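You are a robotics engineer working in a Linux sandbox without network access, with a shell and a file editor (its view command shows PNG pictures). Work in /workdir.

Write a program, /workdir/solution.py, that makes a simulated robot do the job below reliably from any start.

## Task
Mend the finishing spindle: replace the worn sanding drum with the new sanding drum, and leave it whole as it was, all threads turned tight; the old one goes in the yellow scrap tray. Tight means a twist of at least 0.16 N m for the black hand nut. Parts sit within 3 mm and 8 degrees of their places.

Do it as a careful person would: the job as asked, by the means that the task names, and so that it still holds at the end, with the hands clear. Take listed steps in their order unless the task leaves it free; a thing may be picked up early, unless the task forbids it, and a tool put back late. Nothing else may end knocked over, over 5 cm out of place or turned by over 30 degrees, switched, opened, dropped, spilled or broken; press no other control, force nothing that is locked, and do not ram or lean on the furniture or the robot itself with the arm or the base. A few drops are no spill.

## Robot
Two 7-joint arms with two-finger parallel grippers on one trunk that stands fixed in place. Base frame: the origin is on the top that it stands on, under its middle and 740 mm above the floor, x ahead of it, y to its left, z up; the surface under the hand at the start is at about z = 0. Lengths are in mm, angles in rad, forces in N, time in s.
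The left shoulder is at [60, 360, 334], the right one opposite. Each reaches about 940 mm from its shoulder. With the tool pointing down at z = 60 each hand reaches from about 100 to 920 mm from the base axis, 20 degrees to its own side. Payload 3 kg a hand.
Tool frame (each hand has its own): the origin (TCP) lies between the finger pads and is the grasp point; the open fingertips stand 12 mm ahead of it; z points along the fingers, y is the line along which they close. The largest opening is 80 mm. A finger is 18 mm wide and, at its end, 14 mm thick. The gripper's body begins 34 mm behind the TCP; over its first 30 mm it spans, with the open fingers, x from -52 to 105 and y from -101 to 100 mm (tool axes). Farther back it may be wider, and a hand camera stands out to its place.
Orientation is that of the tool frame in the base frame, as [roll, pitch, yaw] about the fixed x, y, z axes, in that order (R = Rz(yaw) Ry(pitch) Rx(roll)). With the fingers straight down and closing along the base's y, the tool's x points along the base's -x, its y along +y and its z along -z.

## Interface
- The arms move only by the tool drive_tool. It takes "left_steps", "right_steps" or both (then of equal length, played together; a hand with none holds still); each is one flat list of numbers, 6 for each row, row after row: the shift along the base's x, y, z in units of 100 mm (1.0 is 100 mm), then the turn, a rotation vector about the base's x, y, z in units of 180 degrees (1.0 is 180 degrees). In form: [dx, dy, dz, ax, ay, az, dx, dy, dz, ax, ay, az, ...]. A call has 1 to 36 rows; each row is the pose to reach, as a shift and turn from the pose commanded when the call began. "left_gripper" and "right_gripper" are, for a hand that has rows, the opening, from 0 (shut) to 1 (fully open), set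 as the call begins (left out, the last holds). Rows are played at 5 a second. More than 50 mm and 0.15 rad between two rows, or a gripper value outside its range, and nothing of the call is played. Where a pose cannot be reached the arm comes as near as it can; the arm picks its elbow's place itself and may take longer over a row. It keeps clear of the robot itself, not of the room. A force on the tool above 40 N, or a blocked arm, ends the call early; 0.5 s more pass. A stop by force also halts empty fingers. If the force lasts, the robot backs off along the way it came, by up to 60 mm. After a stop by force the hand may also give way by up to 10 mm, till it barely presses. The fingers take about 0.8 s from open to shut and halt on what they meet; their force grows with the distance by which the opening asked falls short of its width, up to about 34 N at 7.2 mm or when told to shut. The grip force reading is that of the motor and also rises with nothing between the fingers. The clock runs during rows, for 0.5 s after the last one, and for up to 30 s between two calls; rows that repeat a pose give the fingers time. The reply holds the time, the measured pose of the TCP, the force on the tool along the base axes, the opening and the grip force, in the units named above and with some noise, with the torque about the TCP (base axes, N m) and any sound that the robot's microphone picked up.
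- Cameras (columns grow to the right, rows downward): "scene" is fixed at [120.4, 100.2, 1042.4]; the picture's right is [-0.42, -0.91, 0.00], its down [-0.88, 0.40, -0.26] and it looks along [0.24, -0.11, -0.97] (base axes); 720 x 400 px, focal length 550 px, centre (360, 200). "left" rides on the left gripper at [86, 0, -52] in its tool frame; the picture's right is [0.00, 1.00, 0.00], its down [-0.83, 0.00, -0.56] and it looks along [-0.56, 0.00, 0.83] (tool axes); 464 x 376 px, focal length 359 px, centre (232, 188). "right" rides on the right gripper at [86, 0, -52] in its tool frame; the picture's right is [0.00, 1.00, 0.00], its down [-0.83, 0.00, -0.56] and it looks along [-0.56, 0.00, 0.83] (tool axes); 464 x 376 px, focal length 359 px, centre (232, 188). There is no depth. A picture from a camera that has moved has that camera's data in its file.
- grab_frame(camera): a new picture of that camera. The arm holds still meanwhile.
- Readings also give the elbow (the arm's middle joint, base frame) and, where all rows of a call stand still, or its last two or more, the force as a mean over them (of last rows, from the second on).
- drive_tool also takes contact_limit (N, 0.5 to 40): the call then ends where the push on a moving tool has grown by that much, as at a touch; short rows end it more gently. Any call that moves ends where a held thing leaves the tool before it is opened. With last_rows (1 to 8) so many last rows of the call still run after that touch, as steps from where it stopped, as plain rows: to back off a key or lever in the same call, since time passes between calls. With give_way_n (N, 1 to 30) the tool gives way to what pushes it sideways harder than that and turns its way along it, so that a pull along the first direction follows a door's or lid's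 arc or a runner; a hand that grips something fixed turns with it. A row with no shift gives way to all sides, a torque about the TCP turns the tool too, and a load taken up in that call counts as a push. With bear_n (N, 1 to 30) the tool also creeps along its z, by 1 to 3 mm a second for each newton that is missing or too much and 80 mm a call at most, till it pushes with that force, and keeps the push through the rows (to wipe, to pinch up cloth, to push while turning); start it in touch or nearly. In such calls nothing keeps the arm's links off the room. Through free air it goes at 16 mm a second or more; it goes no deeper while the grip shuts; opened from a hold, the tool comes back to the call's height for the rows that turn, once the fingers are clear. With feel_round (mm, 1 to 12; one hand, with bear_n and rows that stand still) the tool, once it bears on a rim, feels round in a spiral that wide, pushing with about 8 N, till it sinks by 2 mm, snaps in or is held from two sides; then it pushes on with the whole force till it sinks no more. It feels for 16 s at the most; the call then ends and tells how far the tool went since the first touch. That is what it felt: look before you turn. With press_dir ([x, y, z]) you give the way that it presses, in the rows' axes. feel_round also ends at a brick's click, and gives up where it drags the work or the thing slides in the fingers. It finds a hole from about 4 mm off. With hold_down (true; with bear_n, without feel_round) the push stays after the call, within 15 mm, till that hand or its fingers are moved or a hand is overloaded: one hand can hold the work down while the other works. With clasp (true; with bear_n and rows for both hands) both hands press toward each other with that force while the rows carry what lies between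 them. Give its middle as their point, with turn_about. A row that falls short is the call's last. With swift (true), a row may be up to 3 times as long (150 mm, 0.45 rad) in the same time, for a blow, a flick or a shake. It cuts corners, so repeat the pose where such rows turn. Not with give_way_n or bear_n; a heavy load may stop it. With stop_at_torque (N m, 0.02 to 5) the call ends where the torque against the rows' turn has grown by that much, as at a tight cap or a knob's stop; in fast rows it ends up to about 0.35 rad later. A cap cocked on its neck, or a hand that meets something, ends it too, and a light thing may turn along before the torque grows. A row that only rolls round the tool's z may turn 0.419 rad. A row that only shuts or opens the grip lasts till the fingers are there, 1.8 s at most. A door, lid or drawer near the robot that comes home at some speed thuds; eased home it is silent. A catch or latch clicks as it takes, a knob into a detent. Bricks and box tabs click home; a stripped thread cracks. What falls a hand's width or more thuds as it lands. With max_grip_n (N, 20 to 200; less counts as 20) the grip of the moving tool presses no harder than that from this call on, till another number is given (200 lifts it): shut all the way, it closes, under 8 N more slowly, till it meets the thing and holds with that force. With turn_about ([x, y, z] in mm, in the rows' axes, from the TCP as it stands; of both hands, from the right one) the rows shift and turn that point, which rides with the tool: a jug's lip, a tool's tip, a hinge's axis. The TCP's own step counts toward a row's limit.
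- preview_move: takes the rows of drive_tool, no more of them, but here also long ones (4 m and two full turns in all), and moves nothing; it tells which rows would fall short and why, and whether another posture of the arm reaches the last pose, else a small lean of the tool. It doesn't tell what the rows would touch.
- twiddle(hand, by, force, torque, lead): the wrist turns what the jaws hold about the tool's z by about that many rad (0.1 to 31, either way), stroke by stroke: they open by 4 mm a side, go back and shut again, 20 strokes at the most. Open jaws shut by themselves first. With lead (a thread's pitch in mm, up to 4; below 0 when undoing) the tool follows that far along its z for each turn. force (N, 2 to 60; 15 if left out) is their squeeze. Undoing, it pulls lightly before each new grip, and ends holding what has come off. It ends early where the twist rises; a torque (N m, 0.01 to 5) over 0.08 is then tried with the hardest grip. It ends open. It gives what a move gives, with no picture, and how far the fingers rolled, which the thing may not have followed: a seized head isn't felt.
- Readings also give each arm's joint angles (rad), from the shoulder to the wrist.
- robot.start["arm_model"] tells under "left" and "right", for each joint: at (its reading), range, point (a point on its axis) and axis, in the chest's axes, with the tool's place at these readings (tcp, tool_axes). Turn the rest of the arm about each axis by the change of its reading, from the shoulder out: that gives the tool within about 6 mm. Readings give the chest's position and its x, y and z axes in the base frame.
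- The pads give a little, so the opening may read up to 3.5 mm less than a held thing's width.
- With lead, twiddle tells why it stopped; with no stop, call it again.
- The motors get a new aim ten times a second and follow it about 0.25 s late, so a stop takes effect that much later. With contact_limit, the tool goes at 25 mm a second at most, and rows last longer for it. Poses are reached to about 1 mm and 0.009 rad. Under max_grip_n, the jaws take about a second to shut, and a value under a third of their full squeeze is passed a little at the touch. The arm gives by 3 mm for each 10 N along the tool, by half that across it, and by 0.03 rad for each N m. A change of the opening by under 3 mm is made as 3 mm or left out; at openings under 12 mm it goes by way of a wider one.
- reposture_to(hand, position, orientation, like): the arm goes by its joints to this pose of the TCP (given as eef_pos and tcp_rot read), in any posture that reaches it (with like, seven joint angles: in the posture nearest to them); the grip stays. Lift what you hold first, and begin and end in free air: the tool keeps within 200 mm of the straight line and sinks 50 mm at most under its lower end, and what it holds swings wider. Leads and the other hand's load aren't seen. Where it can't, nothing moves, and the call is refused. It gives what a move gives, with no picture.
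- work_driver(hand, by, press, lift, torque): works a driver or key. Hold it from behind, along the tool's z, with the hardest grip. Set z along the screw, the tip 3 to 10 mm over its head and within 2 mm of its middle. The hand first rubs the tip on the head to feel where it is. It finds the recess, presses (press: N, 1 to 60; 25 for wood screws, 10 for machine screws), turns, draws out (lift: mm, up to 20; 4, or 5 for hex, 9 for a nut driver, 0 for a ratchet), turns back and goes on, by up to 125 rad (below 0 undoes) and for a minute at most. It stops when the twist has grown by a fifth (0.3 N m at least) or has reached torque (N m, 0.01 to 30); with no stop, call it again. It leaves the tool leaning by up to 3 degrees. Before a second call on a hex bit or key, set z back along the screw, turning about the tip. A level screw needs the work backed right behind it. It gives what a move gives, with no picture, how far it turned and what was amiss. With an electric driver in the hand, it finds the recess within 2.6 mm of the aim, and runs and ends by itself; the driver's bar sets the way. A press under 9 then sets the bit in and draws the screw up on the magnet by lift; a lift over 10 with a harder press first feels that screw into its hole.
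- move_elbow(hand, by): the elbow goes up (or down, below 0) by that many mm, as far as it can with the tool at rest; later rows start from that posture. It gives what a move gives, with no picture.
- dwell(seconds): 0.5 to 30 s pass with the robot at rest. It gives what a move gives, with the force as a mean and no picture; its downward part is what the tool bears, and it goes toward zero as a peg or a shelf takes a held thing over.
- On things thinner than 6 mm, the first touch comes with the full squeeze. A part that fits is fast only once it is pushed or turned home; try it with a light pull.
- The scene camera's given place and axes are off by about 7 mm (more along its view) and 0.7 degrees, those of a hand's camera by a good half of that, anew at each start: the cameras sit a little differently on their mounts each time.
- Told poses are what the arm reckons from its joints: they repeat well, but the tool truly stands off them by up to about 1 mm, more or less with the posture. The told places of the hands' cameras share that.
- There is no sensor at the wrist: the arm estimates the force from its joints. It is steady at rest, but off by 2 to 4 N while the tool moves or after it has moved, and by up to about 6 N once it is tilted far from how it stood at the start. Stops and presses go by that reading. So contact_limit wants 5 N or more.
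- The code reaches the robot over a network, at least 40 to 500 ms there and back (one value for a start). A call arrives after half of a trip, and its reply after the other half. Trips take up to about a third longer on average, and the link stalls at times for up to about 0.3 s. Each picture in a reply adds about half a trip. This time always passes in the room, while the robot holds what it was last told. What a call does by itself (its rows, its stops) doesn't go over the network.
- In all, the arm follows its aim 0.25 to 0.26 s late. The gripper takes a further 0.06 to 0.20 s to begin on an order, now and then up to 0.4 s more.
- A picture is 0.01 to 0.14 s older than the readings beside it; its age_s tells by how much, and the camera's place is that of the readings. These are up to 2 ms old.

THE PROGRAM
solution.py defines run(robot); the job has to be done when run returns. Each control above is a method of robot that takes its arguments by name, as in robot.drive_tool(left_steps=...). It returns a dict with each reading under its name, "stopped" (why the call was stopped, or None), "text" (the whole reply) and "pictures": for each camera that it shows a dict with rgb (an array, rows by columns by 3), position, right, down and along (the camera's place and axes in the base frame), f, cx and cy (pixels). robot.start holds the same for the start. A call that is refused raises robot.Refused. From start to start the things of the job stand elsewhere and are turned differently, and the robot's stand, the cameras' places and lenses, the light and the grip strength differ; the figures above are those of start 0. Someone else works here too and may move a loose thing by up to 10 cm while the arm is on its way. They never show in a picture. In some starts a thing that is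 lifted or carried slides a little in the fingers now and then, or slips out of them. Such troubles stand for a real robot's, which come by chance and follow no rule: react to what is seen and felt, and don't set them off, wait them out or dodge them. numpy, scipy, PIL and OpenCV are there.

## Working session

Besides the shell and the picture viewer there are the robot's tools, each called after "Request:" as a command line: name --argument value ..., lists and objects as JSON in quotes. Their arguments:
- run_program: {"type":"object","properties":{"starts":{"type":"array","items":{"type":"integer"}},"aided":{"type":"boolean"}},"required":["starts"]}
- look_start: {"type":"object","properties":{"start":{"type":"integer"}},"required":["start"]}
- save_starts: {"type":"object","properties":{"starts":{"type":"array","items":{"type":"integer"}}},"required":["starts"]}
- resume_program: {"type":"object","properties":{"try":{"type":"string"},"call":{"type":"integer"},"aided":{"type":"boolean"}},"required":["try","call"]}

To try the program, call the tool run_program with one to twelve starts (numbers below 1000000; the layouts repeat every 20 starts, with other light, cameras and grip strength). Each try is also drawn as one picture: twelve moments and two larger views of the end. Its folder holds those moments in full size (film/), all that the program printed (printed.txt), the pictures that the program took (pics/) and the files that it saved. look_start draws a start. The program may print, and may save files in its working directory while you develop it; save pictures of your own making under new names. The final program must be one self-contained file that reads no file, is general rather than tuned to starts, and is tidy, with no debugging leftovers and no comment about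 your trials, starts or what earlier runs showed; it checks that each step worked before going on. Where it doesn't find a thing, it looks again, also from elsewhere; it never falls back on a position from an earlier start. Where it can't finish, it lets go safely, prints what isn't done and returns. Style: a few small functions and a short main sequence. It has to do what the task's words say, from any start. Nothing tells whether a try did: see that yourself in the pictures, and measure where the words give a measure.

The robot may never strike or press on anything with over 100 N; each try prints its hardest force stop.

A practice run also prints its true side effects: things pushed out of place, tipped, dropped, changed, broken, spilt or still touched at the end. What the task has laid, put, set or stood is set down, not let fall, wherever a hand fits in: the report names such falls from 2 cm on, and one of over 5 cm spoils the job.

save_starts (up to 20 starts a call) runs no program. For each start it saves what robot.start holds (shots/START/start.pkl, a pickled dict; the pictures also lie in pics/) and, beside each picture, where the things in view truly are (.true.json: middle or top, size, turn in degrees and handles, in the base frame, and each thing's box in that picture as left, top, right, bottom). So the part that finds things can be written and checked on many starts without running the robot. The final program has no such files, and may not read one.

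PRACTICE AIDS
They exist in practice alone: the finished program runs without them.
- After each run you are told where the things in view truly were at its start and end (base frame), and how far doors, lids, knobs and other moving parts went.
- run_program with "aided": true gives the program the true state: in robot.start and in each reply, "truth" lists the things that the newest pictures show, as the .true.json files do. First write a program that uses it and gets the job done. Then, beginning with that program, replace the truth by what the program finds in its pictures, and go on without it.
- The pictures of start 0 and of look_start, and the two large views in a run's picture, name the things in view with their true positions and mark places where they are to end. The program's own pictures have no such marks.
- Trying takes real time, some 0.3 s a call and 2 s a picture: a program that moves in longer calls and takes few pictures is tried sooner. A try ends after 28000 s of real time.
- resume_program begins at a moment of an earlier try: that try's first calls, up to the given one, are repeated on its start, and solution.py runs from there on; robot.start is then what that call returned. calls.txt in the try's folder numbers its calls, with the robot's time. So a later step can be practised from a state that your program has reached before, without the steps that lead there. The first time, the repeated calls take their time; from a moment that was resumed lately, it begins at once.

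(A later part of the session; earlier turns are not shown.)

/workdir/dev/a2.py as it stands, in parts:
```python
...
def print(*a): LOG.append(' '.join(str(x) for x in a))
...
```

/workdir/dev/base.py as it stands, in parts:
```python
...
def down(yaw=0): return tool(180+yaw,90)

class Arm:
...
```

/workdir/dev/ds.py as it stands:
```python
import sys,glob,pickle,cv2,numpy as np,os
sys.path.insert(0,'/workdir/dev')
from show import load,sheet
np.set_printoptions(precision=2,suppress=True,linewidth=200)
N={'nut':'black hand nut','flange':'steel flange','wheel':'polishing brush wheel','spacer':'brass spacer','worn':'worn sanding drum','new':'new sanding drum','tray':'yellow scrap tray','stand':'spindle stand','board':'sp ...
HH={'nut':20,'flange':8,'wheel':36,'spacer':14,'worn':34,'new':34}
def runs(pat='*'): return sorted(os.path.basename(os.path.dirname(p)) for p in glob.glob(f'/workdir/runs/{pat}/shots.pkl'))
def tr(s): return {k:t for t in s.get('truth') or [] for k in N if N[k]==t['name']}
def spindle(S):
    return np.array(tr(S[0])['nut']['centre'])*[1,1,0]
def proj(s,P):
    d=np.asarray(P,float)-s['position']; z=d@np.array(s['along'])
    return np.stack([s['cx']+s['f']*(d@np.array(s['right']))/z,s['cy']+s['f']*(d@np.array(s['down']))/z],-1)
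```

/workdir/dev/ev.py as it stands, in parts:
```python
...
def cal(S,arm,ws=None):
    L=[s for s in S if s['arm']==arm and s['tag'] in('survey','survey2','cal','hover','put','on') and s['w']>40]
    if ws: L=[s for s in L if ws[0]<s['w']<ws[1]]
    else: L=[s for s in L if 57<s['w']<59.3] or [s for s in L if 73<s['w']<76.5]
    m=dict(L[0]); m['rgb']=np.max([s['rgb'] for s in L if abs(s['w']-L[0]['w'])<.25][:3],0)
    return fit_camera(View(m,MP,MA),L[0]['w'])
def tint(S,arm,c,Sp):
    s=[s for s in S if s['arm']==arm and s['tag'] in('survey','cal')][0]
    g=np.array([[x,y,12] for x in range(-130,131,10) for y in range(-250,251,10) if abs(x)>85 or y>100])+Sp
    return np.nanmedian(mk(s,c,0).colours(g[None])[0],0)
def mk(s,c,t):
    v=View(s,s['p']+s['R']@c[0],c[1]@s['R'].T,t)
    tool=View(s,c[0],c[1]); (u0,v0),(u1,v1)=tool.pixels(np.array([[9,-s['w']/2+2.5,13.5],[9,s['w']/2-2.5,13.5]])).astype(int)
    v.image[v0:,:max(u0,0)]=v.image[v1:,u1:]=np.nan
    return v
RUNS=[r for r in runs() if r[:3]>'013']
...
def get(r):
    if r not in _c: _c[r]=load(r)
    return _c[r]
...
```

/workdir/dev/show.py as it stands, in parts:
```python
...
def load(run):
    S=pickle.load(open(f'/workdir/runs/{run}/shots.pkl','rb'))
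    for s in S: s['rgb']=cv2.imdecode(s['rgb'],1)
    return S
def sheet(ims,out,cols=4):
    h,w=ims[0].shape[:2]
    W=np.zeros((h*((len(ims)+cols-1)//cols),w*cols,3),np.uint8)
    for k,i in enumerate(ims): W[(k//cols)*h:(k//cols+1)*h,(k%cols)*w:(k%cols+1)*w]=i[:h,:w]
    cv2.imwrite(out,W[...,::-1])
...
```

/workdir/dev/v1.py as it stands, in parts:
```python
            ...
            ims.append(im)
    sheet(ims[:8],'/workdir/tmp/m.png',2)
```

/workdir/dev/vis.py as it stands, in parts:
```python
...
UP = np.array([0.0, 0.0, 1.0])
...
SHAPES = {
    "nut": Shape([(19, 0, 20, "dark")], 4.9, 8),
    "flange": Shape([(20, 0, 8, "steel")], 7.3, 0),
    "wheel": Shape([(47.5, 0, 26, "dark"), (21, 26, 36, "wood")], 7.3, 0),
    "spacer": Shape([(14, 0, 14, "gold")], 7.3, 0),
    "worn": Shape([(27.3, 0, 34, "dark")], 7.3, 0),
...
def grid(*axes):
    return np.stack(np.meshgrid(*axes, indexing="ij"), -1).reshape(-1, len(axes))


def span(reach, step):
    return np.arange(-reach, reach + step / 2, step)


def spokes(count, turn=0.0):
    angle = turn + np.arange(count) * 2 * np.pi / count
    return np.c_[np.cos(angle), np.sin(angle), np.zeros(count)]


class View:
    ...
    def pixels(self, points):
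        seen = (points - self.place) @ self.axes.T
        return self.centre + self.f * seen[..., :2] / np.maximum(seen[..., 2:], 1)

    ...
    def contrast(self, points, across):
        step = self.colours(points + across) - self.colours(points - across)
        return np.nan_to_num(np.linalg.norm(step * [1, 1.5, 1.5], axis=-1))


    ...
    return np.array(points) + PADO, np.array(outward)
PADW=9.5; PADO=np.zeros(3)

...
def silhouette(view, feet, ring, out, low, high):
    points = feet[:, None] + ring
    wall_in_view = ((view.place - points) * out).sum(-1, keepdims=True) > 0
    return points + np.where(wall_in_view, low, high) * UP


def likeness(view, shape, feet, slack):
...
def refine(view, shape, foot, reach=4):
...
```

```bash
cd /workdir; sed -i 's/^PADW=9.5/PADW=9.0/' dev/vis.py; cat > dev/ev2.py <<'EOF'
import sys; sys.path.insert(0,'/workdir/dev')
from ev import *
rng=np.random.default_rng(0)
def cases():
    for r in RUNS:
        S=get(r); Sp=spindle(S)
        for arm in('right','left'):
            c=cal(S,arm,(79,81)); t=tint(S,arm,c,Sp); n=0
            for s in S:
                if s['arm']!=arm: continue
                T=tr(s); k=s['part']; side='side' if s['R'][2,2]>-.9 else 'top'
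                if s['tag']=='hover' and k in T and T[k]['tilt']<3 and np.linalg.norm((T[k]['centre']-s['p'])[:2])<70:
                    f=np.array(T[k]['centre'])-UP*HH[k]/2; on=f[2]>30
                    yield (arm,k,side,'shaft' if on else 'board'),r,s,mk(s,c,t),k,f
                    if on and k!='nut': yield (arm,'tip',side,k),r,s,mk(s,c,t),'tip',Sp+UP*142
                if s['tag']=='on' and k!='nut': yield (arm,'tip',side,'on '+k),r,s,mk(s,c,t),'tip',Sp+UP*142
                if s['tag']=='cal':
                    n+=1; k='nut' if arm=='right' else 'tip'
                    yield (arm,k,side,f'cal{n}'),r,s,mk(s,c,t),k,Sp+UP*(131 if k=='nut' else 142)
if __name__=='__main__':
    D=defaultdict(list)
    for key,r,s,v,k,f in cases():
        e=refine(v,SHAPES[k],f+np.r_[rng.uniform(-2,2,2),0])-f
        h=s['R'][:,1]; fw=np.cross(h,UP)
        D[key].append([e@fw,e@h,likeness(v,SHAPES[k],(f+e)[None],2.)[0]])
    for k,v in sorted(D.items()):
        v=np.array(v); print(f'{str(k):45}',len(v),'mean',v[:,:2].mean(0),'sd',v[:,:2].std(0),'max',np.abs(v[:,:2]-np.median(v[:,:2],0)).max(0),'like',v[:,2].min().round(2))
EOF
time python3 dev/ev2.py
```

```text
('left', 'new', 'side', 'board')              9 mean [-1.47 -0.09] sd [0.55 0.61] max [1.34 0.99] like 0.92
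('left', 'new', 'top', 'board')               10 mean [-2.97  0.2 ] sd [0.82 1.07] max [1.95 2.38] like 0.95
('left', 'spacer', 'side', 'board')           9 mean [-1.61 -0.09] sd [0.53 0.47] max [0.8  0.82] like 0.46
('left', 'spacer', 'side', 'shaft')           11 mean [-1.67 -0.  ] sd [0.35 0.48] max [0.85 0.97] like 0.7
('left', 'tip', 'side', 'cal4')               11 mean [-1.1   0.11] sd [0.5  0.55] max [1.31 1.25] like 0.96
('left', 'tip', 'side', 'on new')             9 mean [-0.35 -0.16] sd [0.49 0.48] max [1.03 1.19] like 0.89
('left', 'tip', 'side', 'on spacer')          9 mean [-0.61 -0.15] sd [0.37 0.39] max [0.82 0.76] like 0.96
('left', 'tip', 'side', 'spacer')             11 mean [-0.76 -0.01] sd [0.21 0.69] max [0.38 1.61] like 0.95
('left', 'tip', 'side', 'worn')               11 mean [-0.21 -0.1 ] sd [0.33 0.82] max [0.96 1.59] like 0.89
('left', 'tip', 'top', 'cal1')                11 mean [-1.32  0.  ] sd [0.72 0.43] max [1.28 0.79] like 0.89
('left', 'tip', 'top', 'cal2')                11 mean [-2.61 -0.22] sd [0.41 0.34] max [0.89 0.76] like 0.8
('left', 'tip', 'top', 'cal3')                11 mean [-2.28  0.05] sd [0.44 0.4 ] max [0.89 0.79] like 0.08
('left', 'worn', 'side', 'shaft')             11 mean [-0.91  0.01] sd [0.28 0.45] max [0.66 0.78] like 0.52
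('left', 'worn', 'top', 'board')              11 mean [-3.37 -0.73] sd [0.98 0.42] max [1.76 0.71] like 0.89
('right', 'flange', 'top', 'board')           9 mean [-2.4  -0.31] sd [0.43 0.42] max [0.92 0.85] like 0.82
('right', 'flange', 'top', 'shaft')           11 mean [-2.57  0.02] sd [0.37 0.36] max [0.8  0.84] like 0.92
('right', 'nut', 'top', 'board')              9 mean [-2.59  0.11] sd [0.36 0.48] max [0.62 0.7 ] like 0.92
('right', 'nut', 'top', 'cal1')               11 mean [-1.78  0.02] sd [0.58 0.28] max [1.08 0.47] like 0.84
('right', 'nut', 'top', 'cal2')               11 mean [-2.83  0.07] sd [0.33 0.31] max [0.94 0.59] like 0.95
('right', 'nut', 'top', 'cal3')               11 mean [-2.89 -0.15] sd [0.65 0.38] max [2.02 0.8 ] like 0.89
('right', 'nut', 'top', 'shaft')              11 mean [-2.68 -0.05] sd [0.26 0.35] max [0.45 0.91] like 0.89
('right', 'tip', 'top', 'flange')             11 mean [ 0.69 -2.  ] sd [0.58 4.24] max [1.06 9.32] like 0.5
('right', 'tip', 'top', 'on flange')          9 mean [ 0.79 -0.02] sd [0.63 4.2 ] max [0.96 7.97] like 0.49
('right', 'tip', 'top', 'on wheel')           9 mean [-3.14 -0.11] sd [0.29 0.36] max [0.49 0.87] like 0.93
('right', 'tip', 'top', 'wheel')              11 mean [-2.93 -0.07] sd [0.4  0.37] max [0.87 0.66] like 0.94
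('right', 'wheel', 'top', 'board')            10 mean [-2.23  0.35] sd [0.46 0.36] max [0.95 0.66] like 0.55
('right', 'wheel', 'top', 'shaft')            11 mean [-2.46 -0.  ] sd [0.39 0.35] max [0.85 0.61] like 0.44
real	0m8.250s
user	0m7.935s
sys	0m0.644s
```

```bash
cd /workdir; cat > dev/ev3.py <<'EOF'
import sys; sys.path.insert(0,'/workdir/dev')
from ev2 import *
A=[];b=[];K=[]
for key,r,s,v,k,f in cases():
    if key[1]=='tip' and 'flange' in key[3]: continue
    e=refine(v,SHAPES[k],f)-f; fw=np.cross(s['R'][:,1],UP)
    d=f+SHAPES[k].tiers[-1][2]*UP-v.place
    J=lambda u:(u-d*u[2]/d[2])@fw
    rng_=np.linalg.norm(d); dn=np.cross(s['R'][:,1],d/rng_)
    A.append([J(s['R'][:,0]),J(s['R'][:,2]),J(dn)*(rng_-100)/57.3]); b.append(-e@fw); K.append(key)
A=np.array(A);b=np.array(b)
for n in(2,3):
    x=np.linalg.lstsq(A[:,:n],b,rcond=None)[0]; res=A[:,:n]@x-b; print(x,res.std())
    if n==2: print({k[1]+' '+k[2]+' '+k[3]:round(float(np.mean([r for r,kk in zip(res,K) if kk==k])),2) for k in sorted(set(K))})
EOF
python3 dev/ev3.py
```

```text
[ 0.66 -3.71] 0.6132066256866703
{'new side board': 0.89, 'new top board': -0.3, 'spacer side board': 0.74, 'spacer side shaft': -0.06, 'tip side cal4': -0.01, 'tip side on new': 0.21, 'tip side on spacer': 0.37, 'tip side spacer': 0.22, 'tip side worn': 0.18, 'tip top cal1': -0.09, 'tip top cal2': -0.33, 'tip top cal3': 0.05, 'worn side shaft': 0.65, 'worn top board': -0.57, 'flange top board': -0.03, 'flange top shaft': -0.21, 'nut top board': -0.03, 'nut top cal1': -0.51, 'nut top cal2': -0.27, 'nut top cal3': -0.28, 'nut top shaft': -0.13, 'tip top on wheel': 0.06, 'tip top wheel': 0.14, 'wheel top board': 0.19, 'wheel top shaft': -0.07}
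[ 0.65 -3.53 -0.18] 0.6054496653155513
```

```bash
cd /workdir; sed -i 's/PADO=np.zeros(3)/PADO=np.array([-1.5,0,-1.2])/' dev/vis.py; python3 dev/ev2.py | grep -v "flange')"; python3 dev/ev3.py | grep -v "{"
```

```text
('left', 'new', 'side', 'board')              9 mean [ 0.42 -0.09] sd [0.58 0.61] max [1.34 0.99] like 0.92
('left', 'new', 'top', 'board')               10 mean [-0.17  0.05] sd [0.82 0.71] max [1.44 1.32] like 1.0
('left', 'spacer', 'side', 'board')           9 mean [ 0.31 -0.1 ] sd [0.52 0.48] max [0.8  0.91] like 0.46
('left', 'spacer', 'side', 'shaft')           11 mean [0.32 0.02] sd [0.33 0.47] max [0.75 0.9 ] like 0.7
('left', 'tip', 'side', 'cal4')               11 mean [1.   0.09] sd [0.49 0.54] max [1.29 1.28] like 0.96
('left', 'tip', 'side', 'on new')             9 mean [ 1.95 -0.06] sd [0.59 0.5 ] max [1.25 1.08] like 0.89
('left', 'tip', 'side', 'on spacer')          9 mean [ 1.55 -0.17] sd [0.42 0.38] max [1.03 0.74] like 0.96
('left', 'tip', 'side', 'spacer')             11 mean [1.38 0.01] sd [0.2  0.69] max [0.36 1.72] like 0.95
('left', 'tip', 'side', 'worn')               11 mean [ 2.05 -0.05] sd [0.32 0.79] max [0.88 1.67] like 0.89
('left', 'tip', 'top', 'cal1')                11 mean [-0.48  0.01] sd [2.57 0.57] max [6.54 1.18] like 0.89
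('left', 'tip', 'top', 'cal2')                11 mean [-0.2  -0.17] sd [0.42 0.36] max [0.84 0.76] like 0.8
('left', 'tip', 'top', 'cal3')                11 mean [0.18 0.07] sd [0.45 0.42] max [0.89 0.86] like 0.08
('left', 'worn', 'side', 'shaft')             11 mean [1.07 0.02] sd [0.27 0.44] max [0.6 0.8] like 0.53
('left', 'worn', 'top', 'board')              11 mean [-0.61 -0.11] sd [0.79 0.41] max [1.57 0.89] like 0.98
('right', 'flange', 'top', 'board')           9 mean [ 0.06 -0.08] sd [0.46 0.38] max [1.12 0.66] like 0.82
('right', 'flange', 'top', 'shaft')           11 mean [ 0.3  -0.04] sd [0.42 0.34] max [1.   0.83] like 0.95
('right', 'nut', 'top', 'board')              9 mean [-0.2   0.15] sd [0.44 0.48] max [0.84 0.71] like 0.93
('right', 'nut', 'top', 'cal1')               11 mean [0.32 0.04] sd [0.54 0.22] max [1.08 0.37] like 0.83
('right', 'nut', 'top', 'cal2')               11 mean [-0.65 -0.  ] sd [0.32 0.36] max [0.86 0.7 ] like 0.95
('right', 'nut', 'top', 'cal3')               11 mean [-0.53 -0.06] sd [0.38 0.4 ] max [0.62 0.96] like 0.86
('right', 'nut', 'top', 'shaft')              11 mean [-0.38 -0.05] sd [0.32 0.34] max [0.59 1.04] like 0.9
('right', 'tip', 'top', 'on wheel')           9 mean [-0.28 -0.08] sd [0.48 0.36] max [0.89 0.91] like 0.93
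('right', 'tip', 'top', 'wheel')              11 mean [-0.2  -0.06] sd [0.56 0.36] max [1.06 0.66] like 0.93
('right', 'wheel', 'top', 'board')            10 mean [0.11 0.25] sd [0.53 0.37] max [1.05 0.82] like 0.66
('right', 'wheel', 'top', 'shaft')            11 mean [-0.08 -0.01] sd [0.42 0.35] max [0.85 0.71] like 0.52
[ 2.07 -2.51] 0.7051887067637428
[ 2.05 -2.22 -0.28] 0.6894226891943447
```

```bash
cd /workdir; cat > dev/ov.py <<'EOF'
import sys; sys.path.insert(0,'/workdir/dev')
from ev2 import *
def overlay(s,v,k,f,half,size=300,extra=()):
    sh=SHAPES[k]; c=v.pixels(f+sh.tiers[-1][2]*UP); z=size/2/half
    M=np.array([[z,0,size/2-z*c[0]],[0,z,size/2-z*c[1]]])
    im=cv2.warpAffine((255*(s['rgb']/255.)**.75).astype(np.uint8),M,(size,size),flags=cv2.INTER_CUBIC)
    P=[f+spokes(32)*r+h*UP for r,l,h,_ in sh.tiers]+[silhouette(v,f[None],spokes(32)*r,spokes(32),l,h)[0] for r,l,h,_ in sh.tiers]+[f+spokes(16)*sh.bore+sh.tiers[-1][2]*UP]
    for u in v.pixels(np.vstack(P)): cv2.circle(im,tuple((M@np.r_[u,1]).round().astype(int).tolist()),1,(255,0,0),-1)
    for u in extra: cv2.circle(im,tuple((M@np.r_[v.pixels(u),1]).round().astype(int).tolist()),2,(0,255,0),-1)
    return im
if __name__=='__main__':
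    ims=[];seen=defaultdict(int)
    for key,r,s,v,k,f in cases():
        if r in('021_start3',) and not(k=='tip' and 'flange' in key[3]) and key[3] not in('cal1','cal3','on wheel','on spacer','cal4'):
            g=refine(v,SHAPES[k],f); im=overlay(s,v,k,g,{'tip':40,'wheel':140,'worn':100,'new':100}.get(k,65),extra=[f+SHAPES[k].tiers[-1][2]*UP])
            cv2.putText(im,' '.join(key[1:]),(3,14),0,.5,(0,255,255)); ims.append(im)
    sheet(ims,'/workdir/tmp/m.png',6)
EOF
python3 dev/ov.py && echo ok
```

```text
ok
```

View /workdir/tmp/m.png

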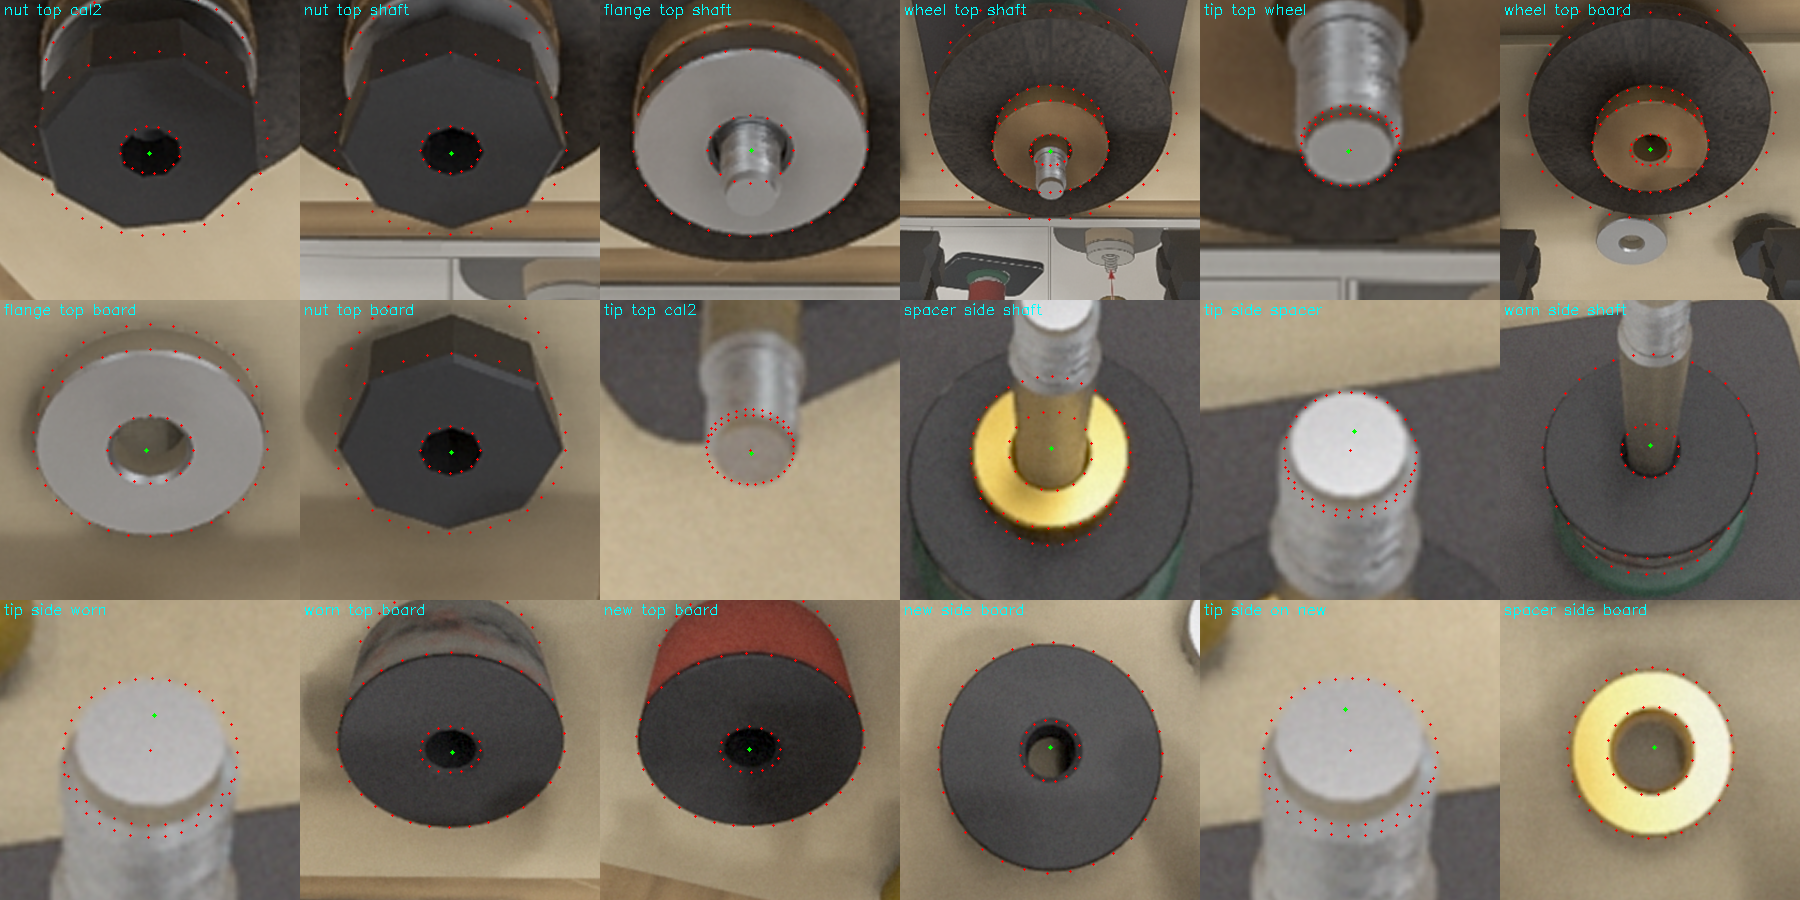

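```bash
cd /workdir; cat > dev/dims.py <<'EOF'
import sys; sys.path.insert(0,'/workdir/dev')
from ev2 import *
# single circle, free x,y,r
def circle(v,c,r0,dr=1.2,reach=2.5):
    px=np.linalg.norm(c-v.place)/v.f; out=spokes(48); best=np.r_[c[:2],r0]
    for a,b,st in((reach,dr,.3),(.3,.3,.05)):
        X=best+grid(span(a,st),span(a,st),span(b,st))
        P=np.c_[X[:,:2],np.full(len(X),c[2])][:,None]+X[:,2,None,None]*out
        best=X[np.sqrt(v.contrast(P,px*out)+.05).mean(1).argmax()]
    return best
D=defaultdict(list)
for key,r,s,v,k,f in cases():
    if key[1]=='tip' and 'flange' in key[3] or k=='nut': continue
    rr,lo,h,_=SHAPES[k].tiers[-1]; c=f+h*UP; fw=np.cross(s['R'][:,1],UP)
    for nm,r0 in(('out',4 if k=='tip' else rr),('bore',6.8)):
        if nm=='bore' and(k=='tip' or key[3]=='shaft'): continue
        x=circle(v,c,r0,.6 if k=='tip' else 1.2); D[key[1:]+(nm,)].append([np.linalg.norm(c-v.place),x[2],(x[:2]-c[:2])@fw[:2]])
    if k in('flange','spacer'):
        pass
for k,v in sorted(D.items()): v=np.array(v); print(f'{str(k):45}',np.median(v,0),v.std(0)[1:])
# flange / spacer / drum seen from afar
for k in('flange','spacer','new'):
    o=[]
    for r in RUNS:
        S=get(r); Sp=spindle(S)
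        for arm in('left','right'):
            c=cal(S,arm,(79,81))
            for s in S:
                T=tr(s)
                if s['arm']==arm and s['tag']!='gripped' and k in T and T[k]['tilt']<2 and T[k]['centre'][2]<35:
                    v=mk(s,c,0); p=np.array(T[k]['centre'])+UP*HH[k]/2; u=v.pixels(p)
                    if 70<u[0]<400 and 60<u[1]<225: o.append([np.linalg.norm(p-v.place),circle(v,p,SHAPES[k].tiers[0][0],1.5,3.6)[2]])
    o=np.array(o); print(k,[(a,int(((o[:,0]>a)&(o[:,0]<b)).sum()),np.median(o[(o[:,0]>a)&(o[:,0]<b),1]).round(2).item()) for a,b in((100,150),(150,200),(200,260),(260,500))])
EOF
python3 dev/dims.py 2>&1 | grep -v -i warn
```

```text
  return _methods._mean(a, axis=axis, dtype=dtype,
  ret = ret.dtype.type(ret / rcount)
('flange', 'top', 'board', 'bore')            [135.99   6.3   -0.95] [0.12 0.45]
('flange', 'top', 'board', 'out')             [135.99  19.5   -0.35] [0.09 0.48]
('flange', 'top', 'shaft', 'out')             [137.12  19.9   -0.05] [0.08 0.42]
('new', 'side', 'board', 'bore')              [131.07   6.1    0.16] [0.04 0.56]
('new', 'side', 'board', 'out')               [131.07  27.1    0.11] [0.06 0.59]
('new', 'top', 'board', 'bore')               [128.71   6.08  -0.79] [0.06 0.69]
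('new', 'top', 'board', 'out')                [128.71  26.9   -0.61] [0.13 0.73]
('spacer', 'side', 'board', 'bore')           [140.11   7.05   0.3 ] [0.04 0.51]
('spacer', 'side', 'board', 'out')            [140.11  13.35   0.27] [0.1  0.52]
('spacer', 'side', 'shaft', 'out')            [143.18  13.75   0.56] [0.06 0.33]
('tip', 'side', 'cal4', 'out')                [165.38   4.15   1.07] [0.07 0.44]
('tip', 'side', 'on new', 'out')              [75.2   3.85  1.33] [0.15 0.41]
('tip', 'side', 'on spacer', 'out')           [89.68  4.    0.91] [0.03 0.37]
('tip', 'side', 'spacer', 'out')              [92.09  4.    0.85] [0.04 0.2 ]
('tip', 'side', 'worn', 'out')                [73.77  3.85  1.45] [0.04 0.29]
('tip', 'top', 'cal1', 'out')                 [189.29   4.55   0.85] [0.06 0.7 ]
('tip', 'top', 'cal2', 'out')                 [138.42   4.5   -0.41] [0.06 0.4 ]
('tip', 'top', 'cal3', 'out')                 [137.77   4.3    0.16] [0.19 0.5 ]
('tip', 'top', 'on wheel', 'out')             [118.06   4.1    0.25] [0.03 0.37]
('tip', 'top', 'wheel', 'out')                [119.31   4.1    0.15] [0.05 0.45]
('wheel', 'top', 'board', 'bore')             [134.44   6.    -0.62] [0.06 0.5 ]
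('wheel', 'top', 'board', 'out')              [134.44  20.75   0.15] [0.09 0.53]
('wheel', 'top', 'shaft', 'out')              [134.13  20.8   -0.15] [0.07 0.44]
('worn', 'side', 'shaft', 'out')              [135.08  27.25   1.13] [0.13 0.25]
('worn', 'top', 'board', 'bore')              [129.74   6.    -0.75] [0.05 0.74]
('worn', 'top', 'board', 'out')               [129.74  27.1   -0.75] [0.08 0.74]
flange [(100, 17, 19.5), (150, 20, 19.3), (200, 0, nan), (260, 1, 19.35)]
spacer [(100, 11, 13.35), (150, 29, 13.45), (200, 0, nan), (260, 0, nan)]
new [(100, 2, 26.88), (150, 0, nan), (200, 1, 26.9), (260, 12, 27.1)]
```

```bash
cd /workdir; python3 - <<'EOF'
import sys; sys.path.insert(0,'/workdir/dev')
from ev2 import *
D=defaultdict(list)
for r in RUNS:
    S=get(r)
    for s in S:
        T=tr(s); k=s.get('part')
        if s['tag'] in('gripped','lifted','above','before put') and k in T and T[k]['tilt']<3:
            rel=np.array(T[k]['centre'])-s['p']; side='side' if s['R'][2,2]>-.9 else 'top'; fw=np.cross(s['R'][:,1],UP)
            at='shaft' if np.linalg.norm((T[k]['centre']-spindle(S))[:2])<5 else 'board'
            if k!='wheel' or abs(rel[2]+21)<5: D[(k,side,at,s['tag'])].append([rel@fw,rel@s['R'][:,1],rel[2]])
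for k,v in sorted(D.items()):
    if k[3]!='before put' and k[0]!='worn' or k[1]=='side': print(f'{str(k):45}',len(v),np.mean(v,0),np.std(v,0))
ims=[[s for s in get(r) if s['tag']==t][0]['rgb'] for t in('survey','survey2','tray') for r in ('021_start4','021_start6','021_start8','021_start10')]
sheet(ims,'tmp/m.png')
EOF
```

```text
('flange', 'top', 'board', 'gripped')         9 [ 0.   -0.07 -9.18] [0.35 0.37 0.38]
('flange', 'top', 'board', 'lifted')          9 [-0.21 -0.17 -9.  ] [0.44 0.3  0.38]
('flange', 'top', 'shaft', 'above')           9 [-0.23 -0.1  -9.16] [0.42 0.37 0.48]
('flange', 'top', 'shaft', 'gripped')         11 [-0.05 -0.08 -9.43] [0.32 0.44 0.33]
('flange', 'top', 'shaft', 'lifted')          11 [ 0.07 -0.12 -9.47] [0.37 0.46 0.51]
('new', 'side', 'board', 'gripped')           9 [ -3.     0.06 -11.11] [0.65 0.57 0.28]
('new', 'side', 'board', 'lifted')            9 [ -2.95   0.11 -11.08] [0.7  0.61 0.18]
('new', 'side', 'shaft', 'above')             9 [ -2.92   0.08 -10.74] [0.58 0.42 0.43]
('new', 'top', 'board', 'gripped')            10 [  0.02  -0.1  -13.15] [0.4  0.63 0.39]
('new', 'top', 'board', 'lifted')             8 [  0.11  -0.32 -13.31] [0.39 0.71 0.57]
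('nut', 'top', 'board', 'gripped')            9 [-0.1   0.01 -9.01] [0.21 0.4  0.4 ]
('nut', 'top', 'board', 'lifted')             9 [ 0.02 -0.13 -9.11] [0.3  0.51 0.28]
('nut', 'top', 'shaft', 'above')              9 [-0.06 -0.32 -8.69] [0.36 0.18 0.49]
('nut', 'top', 'shaft', 'gripped')            11 [-0.05 -0.05 -9.04] [0.46 0.27 0.37]
('nut', 'top', 'shaft', 'lifted')             11 [-0.21  0.03 -9.72] [0.51 0.57 1.02]
('spacer', 'side', 'board', 'before put')     11 [-3.42 -0.   -9.39] [0.44 0.68 0.38]
('spacer', 'side', 'board', 'gripped')        9 [-3.43  0.07 -9.59] [0.3  0.72 0.29]
('spacer', 'side', 'board', 'lifted')         9 [-3.46 -0.18 -9.57] [0.4  0.53 0.46]
('spacer', 'side', 'shaft', 'above')          9 [-3.04  0.06 -9.77] [0.48 0.5  0.47]
('spacer', 'side', 'shaft', 'gripped')        11 [-3.14  0.17 -9.45] [0.25 0.46 0.32]
('spacer', 'side', 'shaft', 'lifted')         11 [-3.27  0.1  -9.37] [0.27 0.5  0.44]
('wheel', 'top', 'board', 'gripped')          10 [ -0.17  -0.18 -21.08] [0.46 0.37 0.19]
('wheel', 'top', 'board', 'lifted')           9 [ -0.24  -0.16 -21.04] [0.49 0.5  0.42]
('wheel', 'top', 'shaft', 'above')            9 [ -0.21  -0.1  -20.87] [0.64 0.41 0.41]
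('wheel', 'top', 'shaft', 'gripped')          11 [  0.16   0.09 -21.08] [0.4  0.43 0.26]
('wheel', 'top', 'shaft', 'lifted')           11 [  0.29   0.02 -21.23] [0.47 0.38 0.44]
('worn', 'side', 'board', 'before put')       11 [ -3.19   0.12 -11.  ] [0.54 0.39 0.35]
('worn', 'side', 'shaft', 'gripped')          11 [ -3.13   0.06 -11.03] [0.31 0.3  0.29]
('worn', 'side', 'shaft', 'lifted')           11 [ -3.39  -0.06 -10.96] [0.44 0.58 0.55]
```

View /workdir/tmp/m.png

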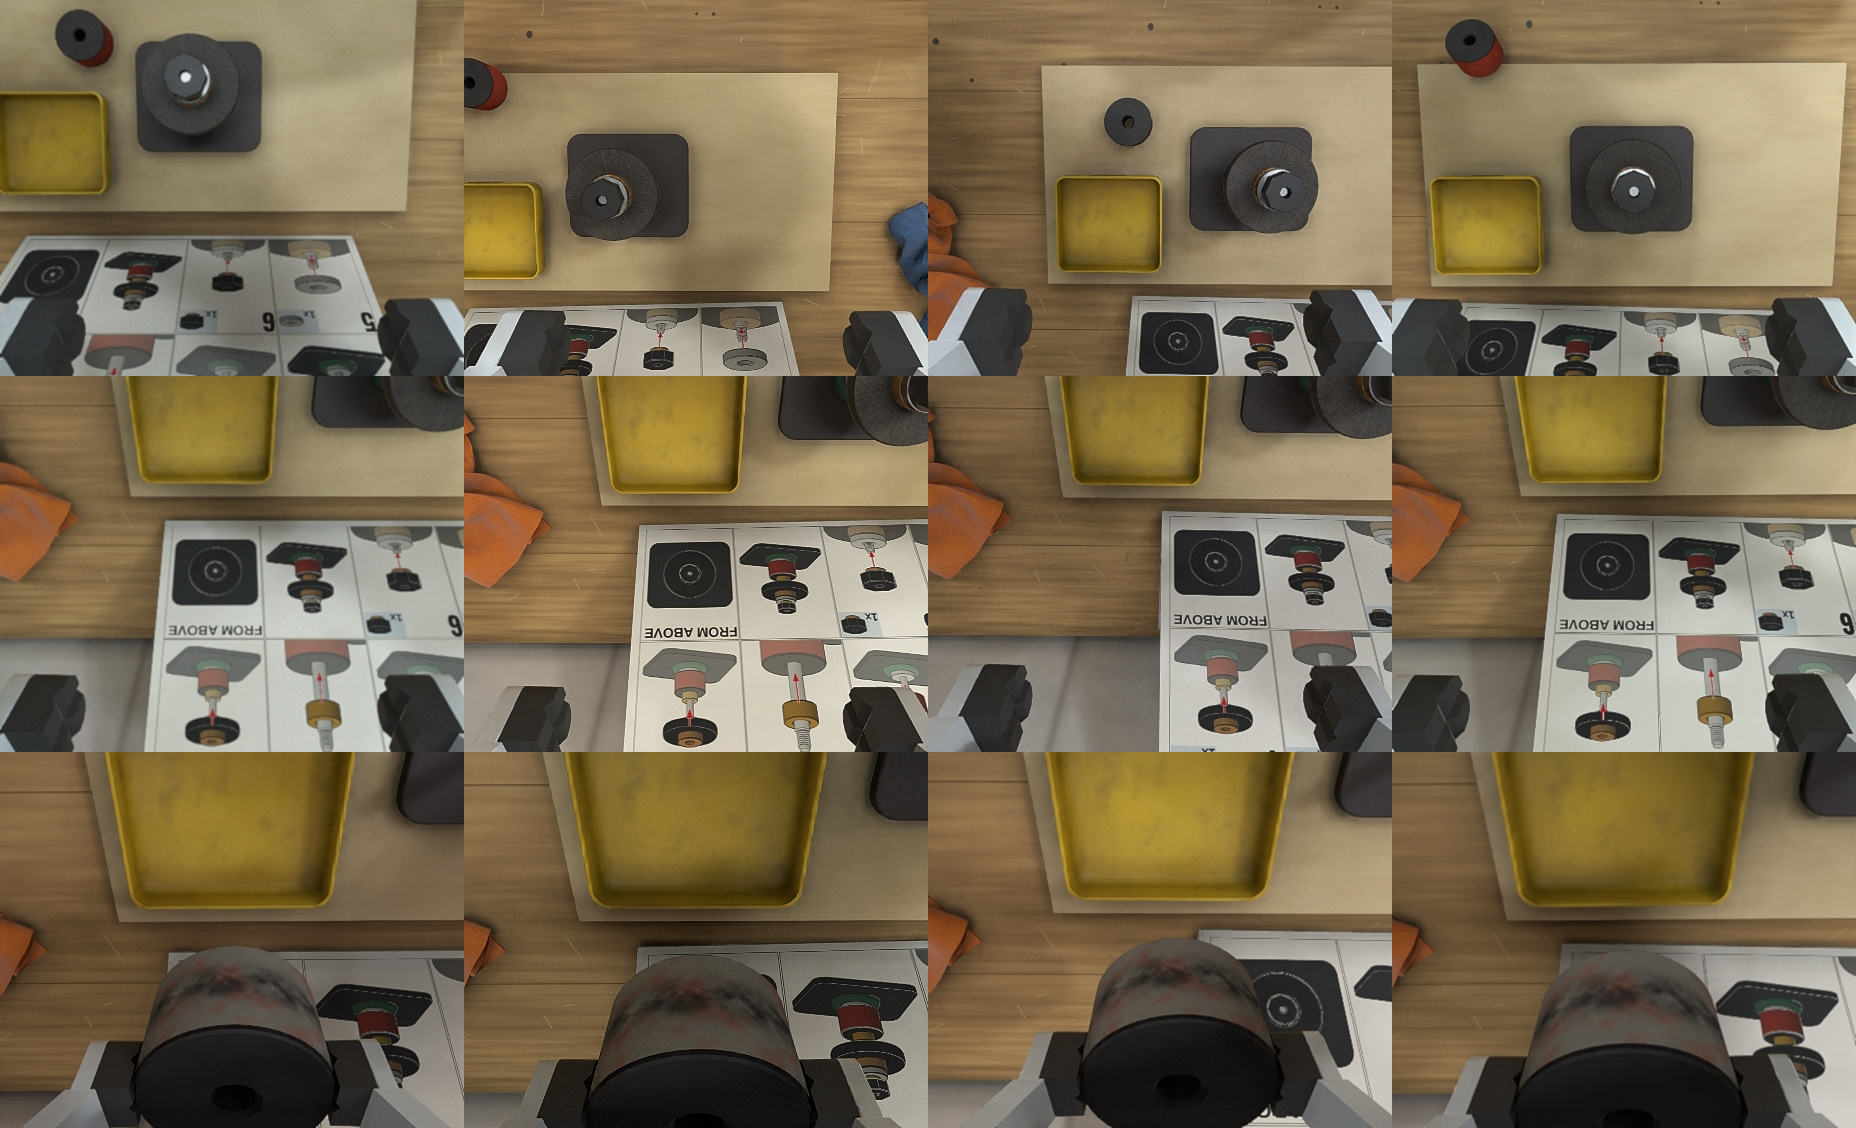

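```bash
cd /workdir; cat > dev/e10.py <<'EOF'
def run(robot):
    L=Arm(robot,'left'); L.log=lambda t:None
    import time
    for p,R in (([350,200,60],down(0)),([150,-180,42],down(0)),([150,-180,42],down(-70)),([100,-100,42],down(-70)),([900,-500,42],down(0))):
        d=np.array(p)-L.p; rv=Rot.from_matrix(R@L.R.T).as_rotvec()
        rows=[np.r_[d*f/100,rv*f/np.pi] for f in (.5,1)]
        r=robot.preview_move(left_steps=[float(v) for v in np.ravel(rows)]); print({k:str(v)[:330] for k,v in r.items()})
EOF
cat dev/base.py dev/e10.py > solution.py; python3 - <<'EOF'
import json,glob
o=[]
for i in range(20):
    T={}
    for f in glob.glob(f'/workdir/shots/{i}/pics/*.true.json'):
        j=json.load(open(f)); j=j if isinstance(j,list) else j.get('things') or list(j.values())[0]
        for t in j: T[t['name']]=t
    g=lambda n:[int(v) for v in T[n]['centre'][:2]] if n in T else None
    o.append((i,g('black hand nut') or g('spindle stand') or g('spindle board'),g('new sanding drum')))
print(o)
EOF
```

```text
[(0, [370, 60], [296, -122]), (1, [370, 60], [291, -114]), (2, [370, 110], [222, -72]), (3, [370, 10], [284, -148]), (4, [270, 10], [205, -120]), (5, [320, 10], [235, -125]), (6, [370, -40], [248, -217]), (7, [370, 60], [246, -122]), (8, [370, 160], [301, 10]), (9, [370, 60], [307, -75]), (10, [370, 60], [216, -122]), (11, [370, 60], [285, -75]), (12, [270, 10], [155, -170]), (13, [320, 10], [196, -178]), (14, [270, 10], [147, -179]), (15, [320, 160], [183, -25]), (16, [370, 60], [285, -75]), (17, [320, -40], [184, -216]), (18, [370, 60], [285, -75]), (19, [370, 10], [285, -125])]
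```

Request:
run_program --starts '[0]' --aided true

```text
start 0: the program ran to its end; ended at 1 s after 5 calls; force stops 0; side effects: none; picture: runs/022_start0/film.png
truly, at the start (base frame, mm): new sanding drum middle [296.0, -122.0, 29.0], turned -14.0 degrees; polishing brush wheel middle [370.0, 60.0, 104.0], turned -90.0 degrees; steel flange middle [370.0, 60.0, 126.0], turned -90.0 degrees; black hand nut middle [370.0, 60.0, 141.0], turned -90.0 degrees; scrap tray top [425.0, -115.0, 16.0], turned -90.0 degrees; spindle leaflet middle [630.0, 60.0, 133.0], turned -90.0 degrees; orange buffing cloth middle [486.0, -369.0, 15.0], its own corners [[435.0, -349.0, 1.0], [372.0, -402.0, 12.0], [586.0, -337.0, 1.0], [544.0, -268.0, 1.0]], 30% lying open; yellow scrap tray middle [425.0, -115.0, 25.0], turned -90.0 degrees; blue work t-shirt middle [482.0, 543.0, 44.0], its own corners (two of the hem, then the upper outer ends) [[388.0, 535.0, 4.0], [492.0, 562.0, 2.0], [401.0, 414.0, 12.0], [413.0, 602.0, 1.0]], the middle of its top edge [592.0, 511.0, 4.0], 12% lying open
truly, at the end (base frame, mm): new sanding drum middle [296.0, -122.0, 29.0], turned -14.0 degrees; polishing brush wheel middle [370.0, 60.0, 104.0], turned -90.0 degrees; steel flange middle [370.0, 60.0, 126.0], turned -90.0 degrees; black hand nut middle [370.0, 60.0, 141.0], turned -90.0 degrees; scrap tray top [425.0, -115.0, 16.0], turned -90.0 degrees; spindle leaflet middle [630.0, 60.0, 133.0], turned -90.0 degrees; orange buffing cloth middle [486.0, -369.0, 15.0], its own corners [[435.0, -349.0, 1.0], [372.0, -402.0, 12.0], [586.0, -337.0, 1.0], [544.0, -268.0, 1.0]], 30% lying open; yellow scrap tray middle [425.0, -115.0, 25.0], turned -90.0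 degrees; blue work t-shirt middle [482.0, 543.0, 44.0], its own corners (two of the hem, then the upper outer ends) [[388.0, 535.0, 4.0], [492.0, 562.0, 2.0], [401.0, 414.0, 12.0], [413.0, 602.0, 1.0]], the middle of its top edge [592.0, 511.0, 4.0], 12% lying open
{'stopped': 'None', 'text': 'every row is in reach', 'every row is in reach': '', 'truth': "[{'name': 'new sanding drum', 'centre': [296.0, -122.0, 29.0], 'size': [55.0, 55.0, 34.0], 'yaw': -14.0, 'tilt': 0, 'foot_top_z': [12.0, 46.0]}, {'name': 'polishing brush wheel', 'centre': [370.0, 60.0, 104.0], 'size': [95.0, 95.0, 36.0], 'yaw': -90.0, 'tilt': 0, 'foot_top_z': [86.0, 122.0]}, {'name': 'steel flange', 'centre': [", 'pictures': '{}'}
{'stopped': 'None', 'text': 'every row is in reach', 'every row is in reach': '', 'truth': "[{'name': 'new sanding drum', 'centre': [296.0, -122.0, 29.0], 'size': [55.0, 55.0, 34.0], 'yaw': -14.0, 'tilt': 0, 'foot_top_z': [12.0, 46.0]}, {'name': 'polishing brush wheel', 'centre': [370.0, 60.0, 104.0], 'size': [95.0, 95.0, 36.0], 'yaw': -90.0, 'tilt': 0, 'foot_top_z': [86.0, 122.0]}, {'name': 'steel flange', 'centre': [", 'pictures': '{}'}
{'stopped': 'None', 'text': 'every row is in reach', 'every row is in reach': '', 'truth': "[{'name': 'new sanding drum', 'centre': [296.0, -122.0, 29.0], 'size': [55.0, 55.0, 34.0], 'yaw': -14.0, 'tilt': 0, 'foot_top_z': [12.0, 46.0]}, {'name': 'polishing brush wheel', 'centre': [370.0, 60.0, 104.0], 'size': [95.0, 95.0, 36.0], 'yaw': -90.0, 'tilt': 0, 'foot_top_z': [86.0, 122.0]}, {'name': 'steel flange', 'centre': [", 'pictures': '{}'}
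{'stopped': 'None', 'text': 'every row is in reach', 'every row is in reach': '', 'truth': "[{'name': 'new sanding drum', 'centre': [296.0, -122.0, 29.0], 'size': [55.0, 55.0, 34.0], 'yaw': -14.0, 'tilt': 0, 'foot_top_z': [12.0, 46.0]}, {'name': 'polishing brush wheel', 'centre': [370.0, 60.0, 104.0], 'size': [95.0, 95.0, 36.0], 'yaw': -90.0, 'tilt': 0, 'foot_top_z': [86.0, 122.0]}, {'name': 'steel flange', 'centre': [", 'pictures': '{}'}
{'stopped': 'None', 'text': 'left hand would fall short: row 1, 2 (row 1: the arm would meet the other arm; short by 28.0 mm and 0.0 rad; no clear posture reaches the last pose from here)', 'left hand would fall short': 'row 1, 2 (row 1: the arm would meet the other arm; short by 28.0 mm and 0.0 rad; no clear posture reaches the last pose from here)', 'truth': "[{'name': 'new sanding drum', 'centre': [296.0, -122.0, 29.0], 'size': [55.0, 55.0, 34.0], 'yaw': -14.0, 'tilt': 0, 'foot_top_z': [12.0, 46.0]}, {'name': 'polishing brush wheel', 'centre': [370.0, 60.0, 104.0], 'size': [95.0, 95.0, 36.0], 'yaw': -90.0, 'tilt': 0, 'foot_top_z': [86.0, 122.0]}, {'name': 'steel flange', 'centre': [", 'pictures': '{}'}
```

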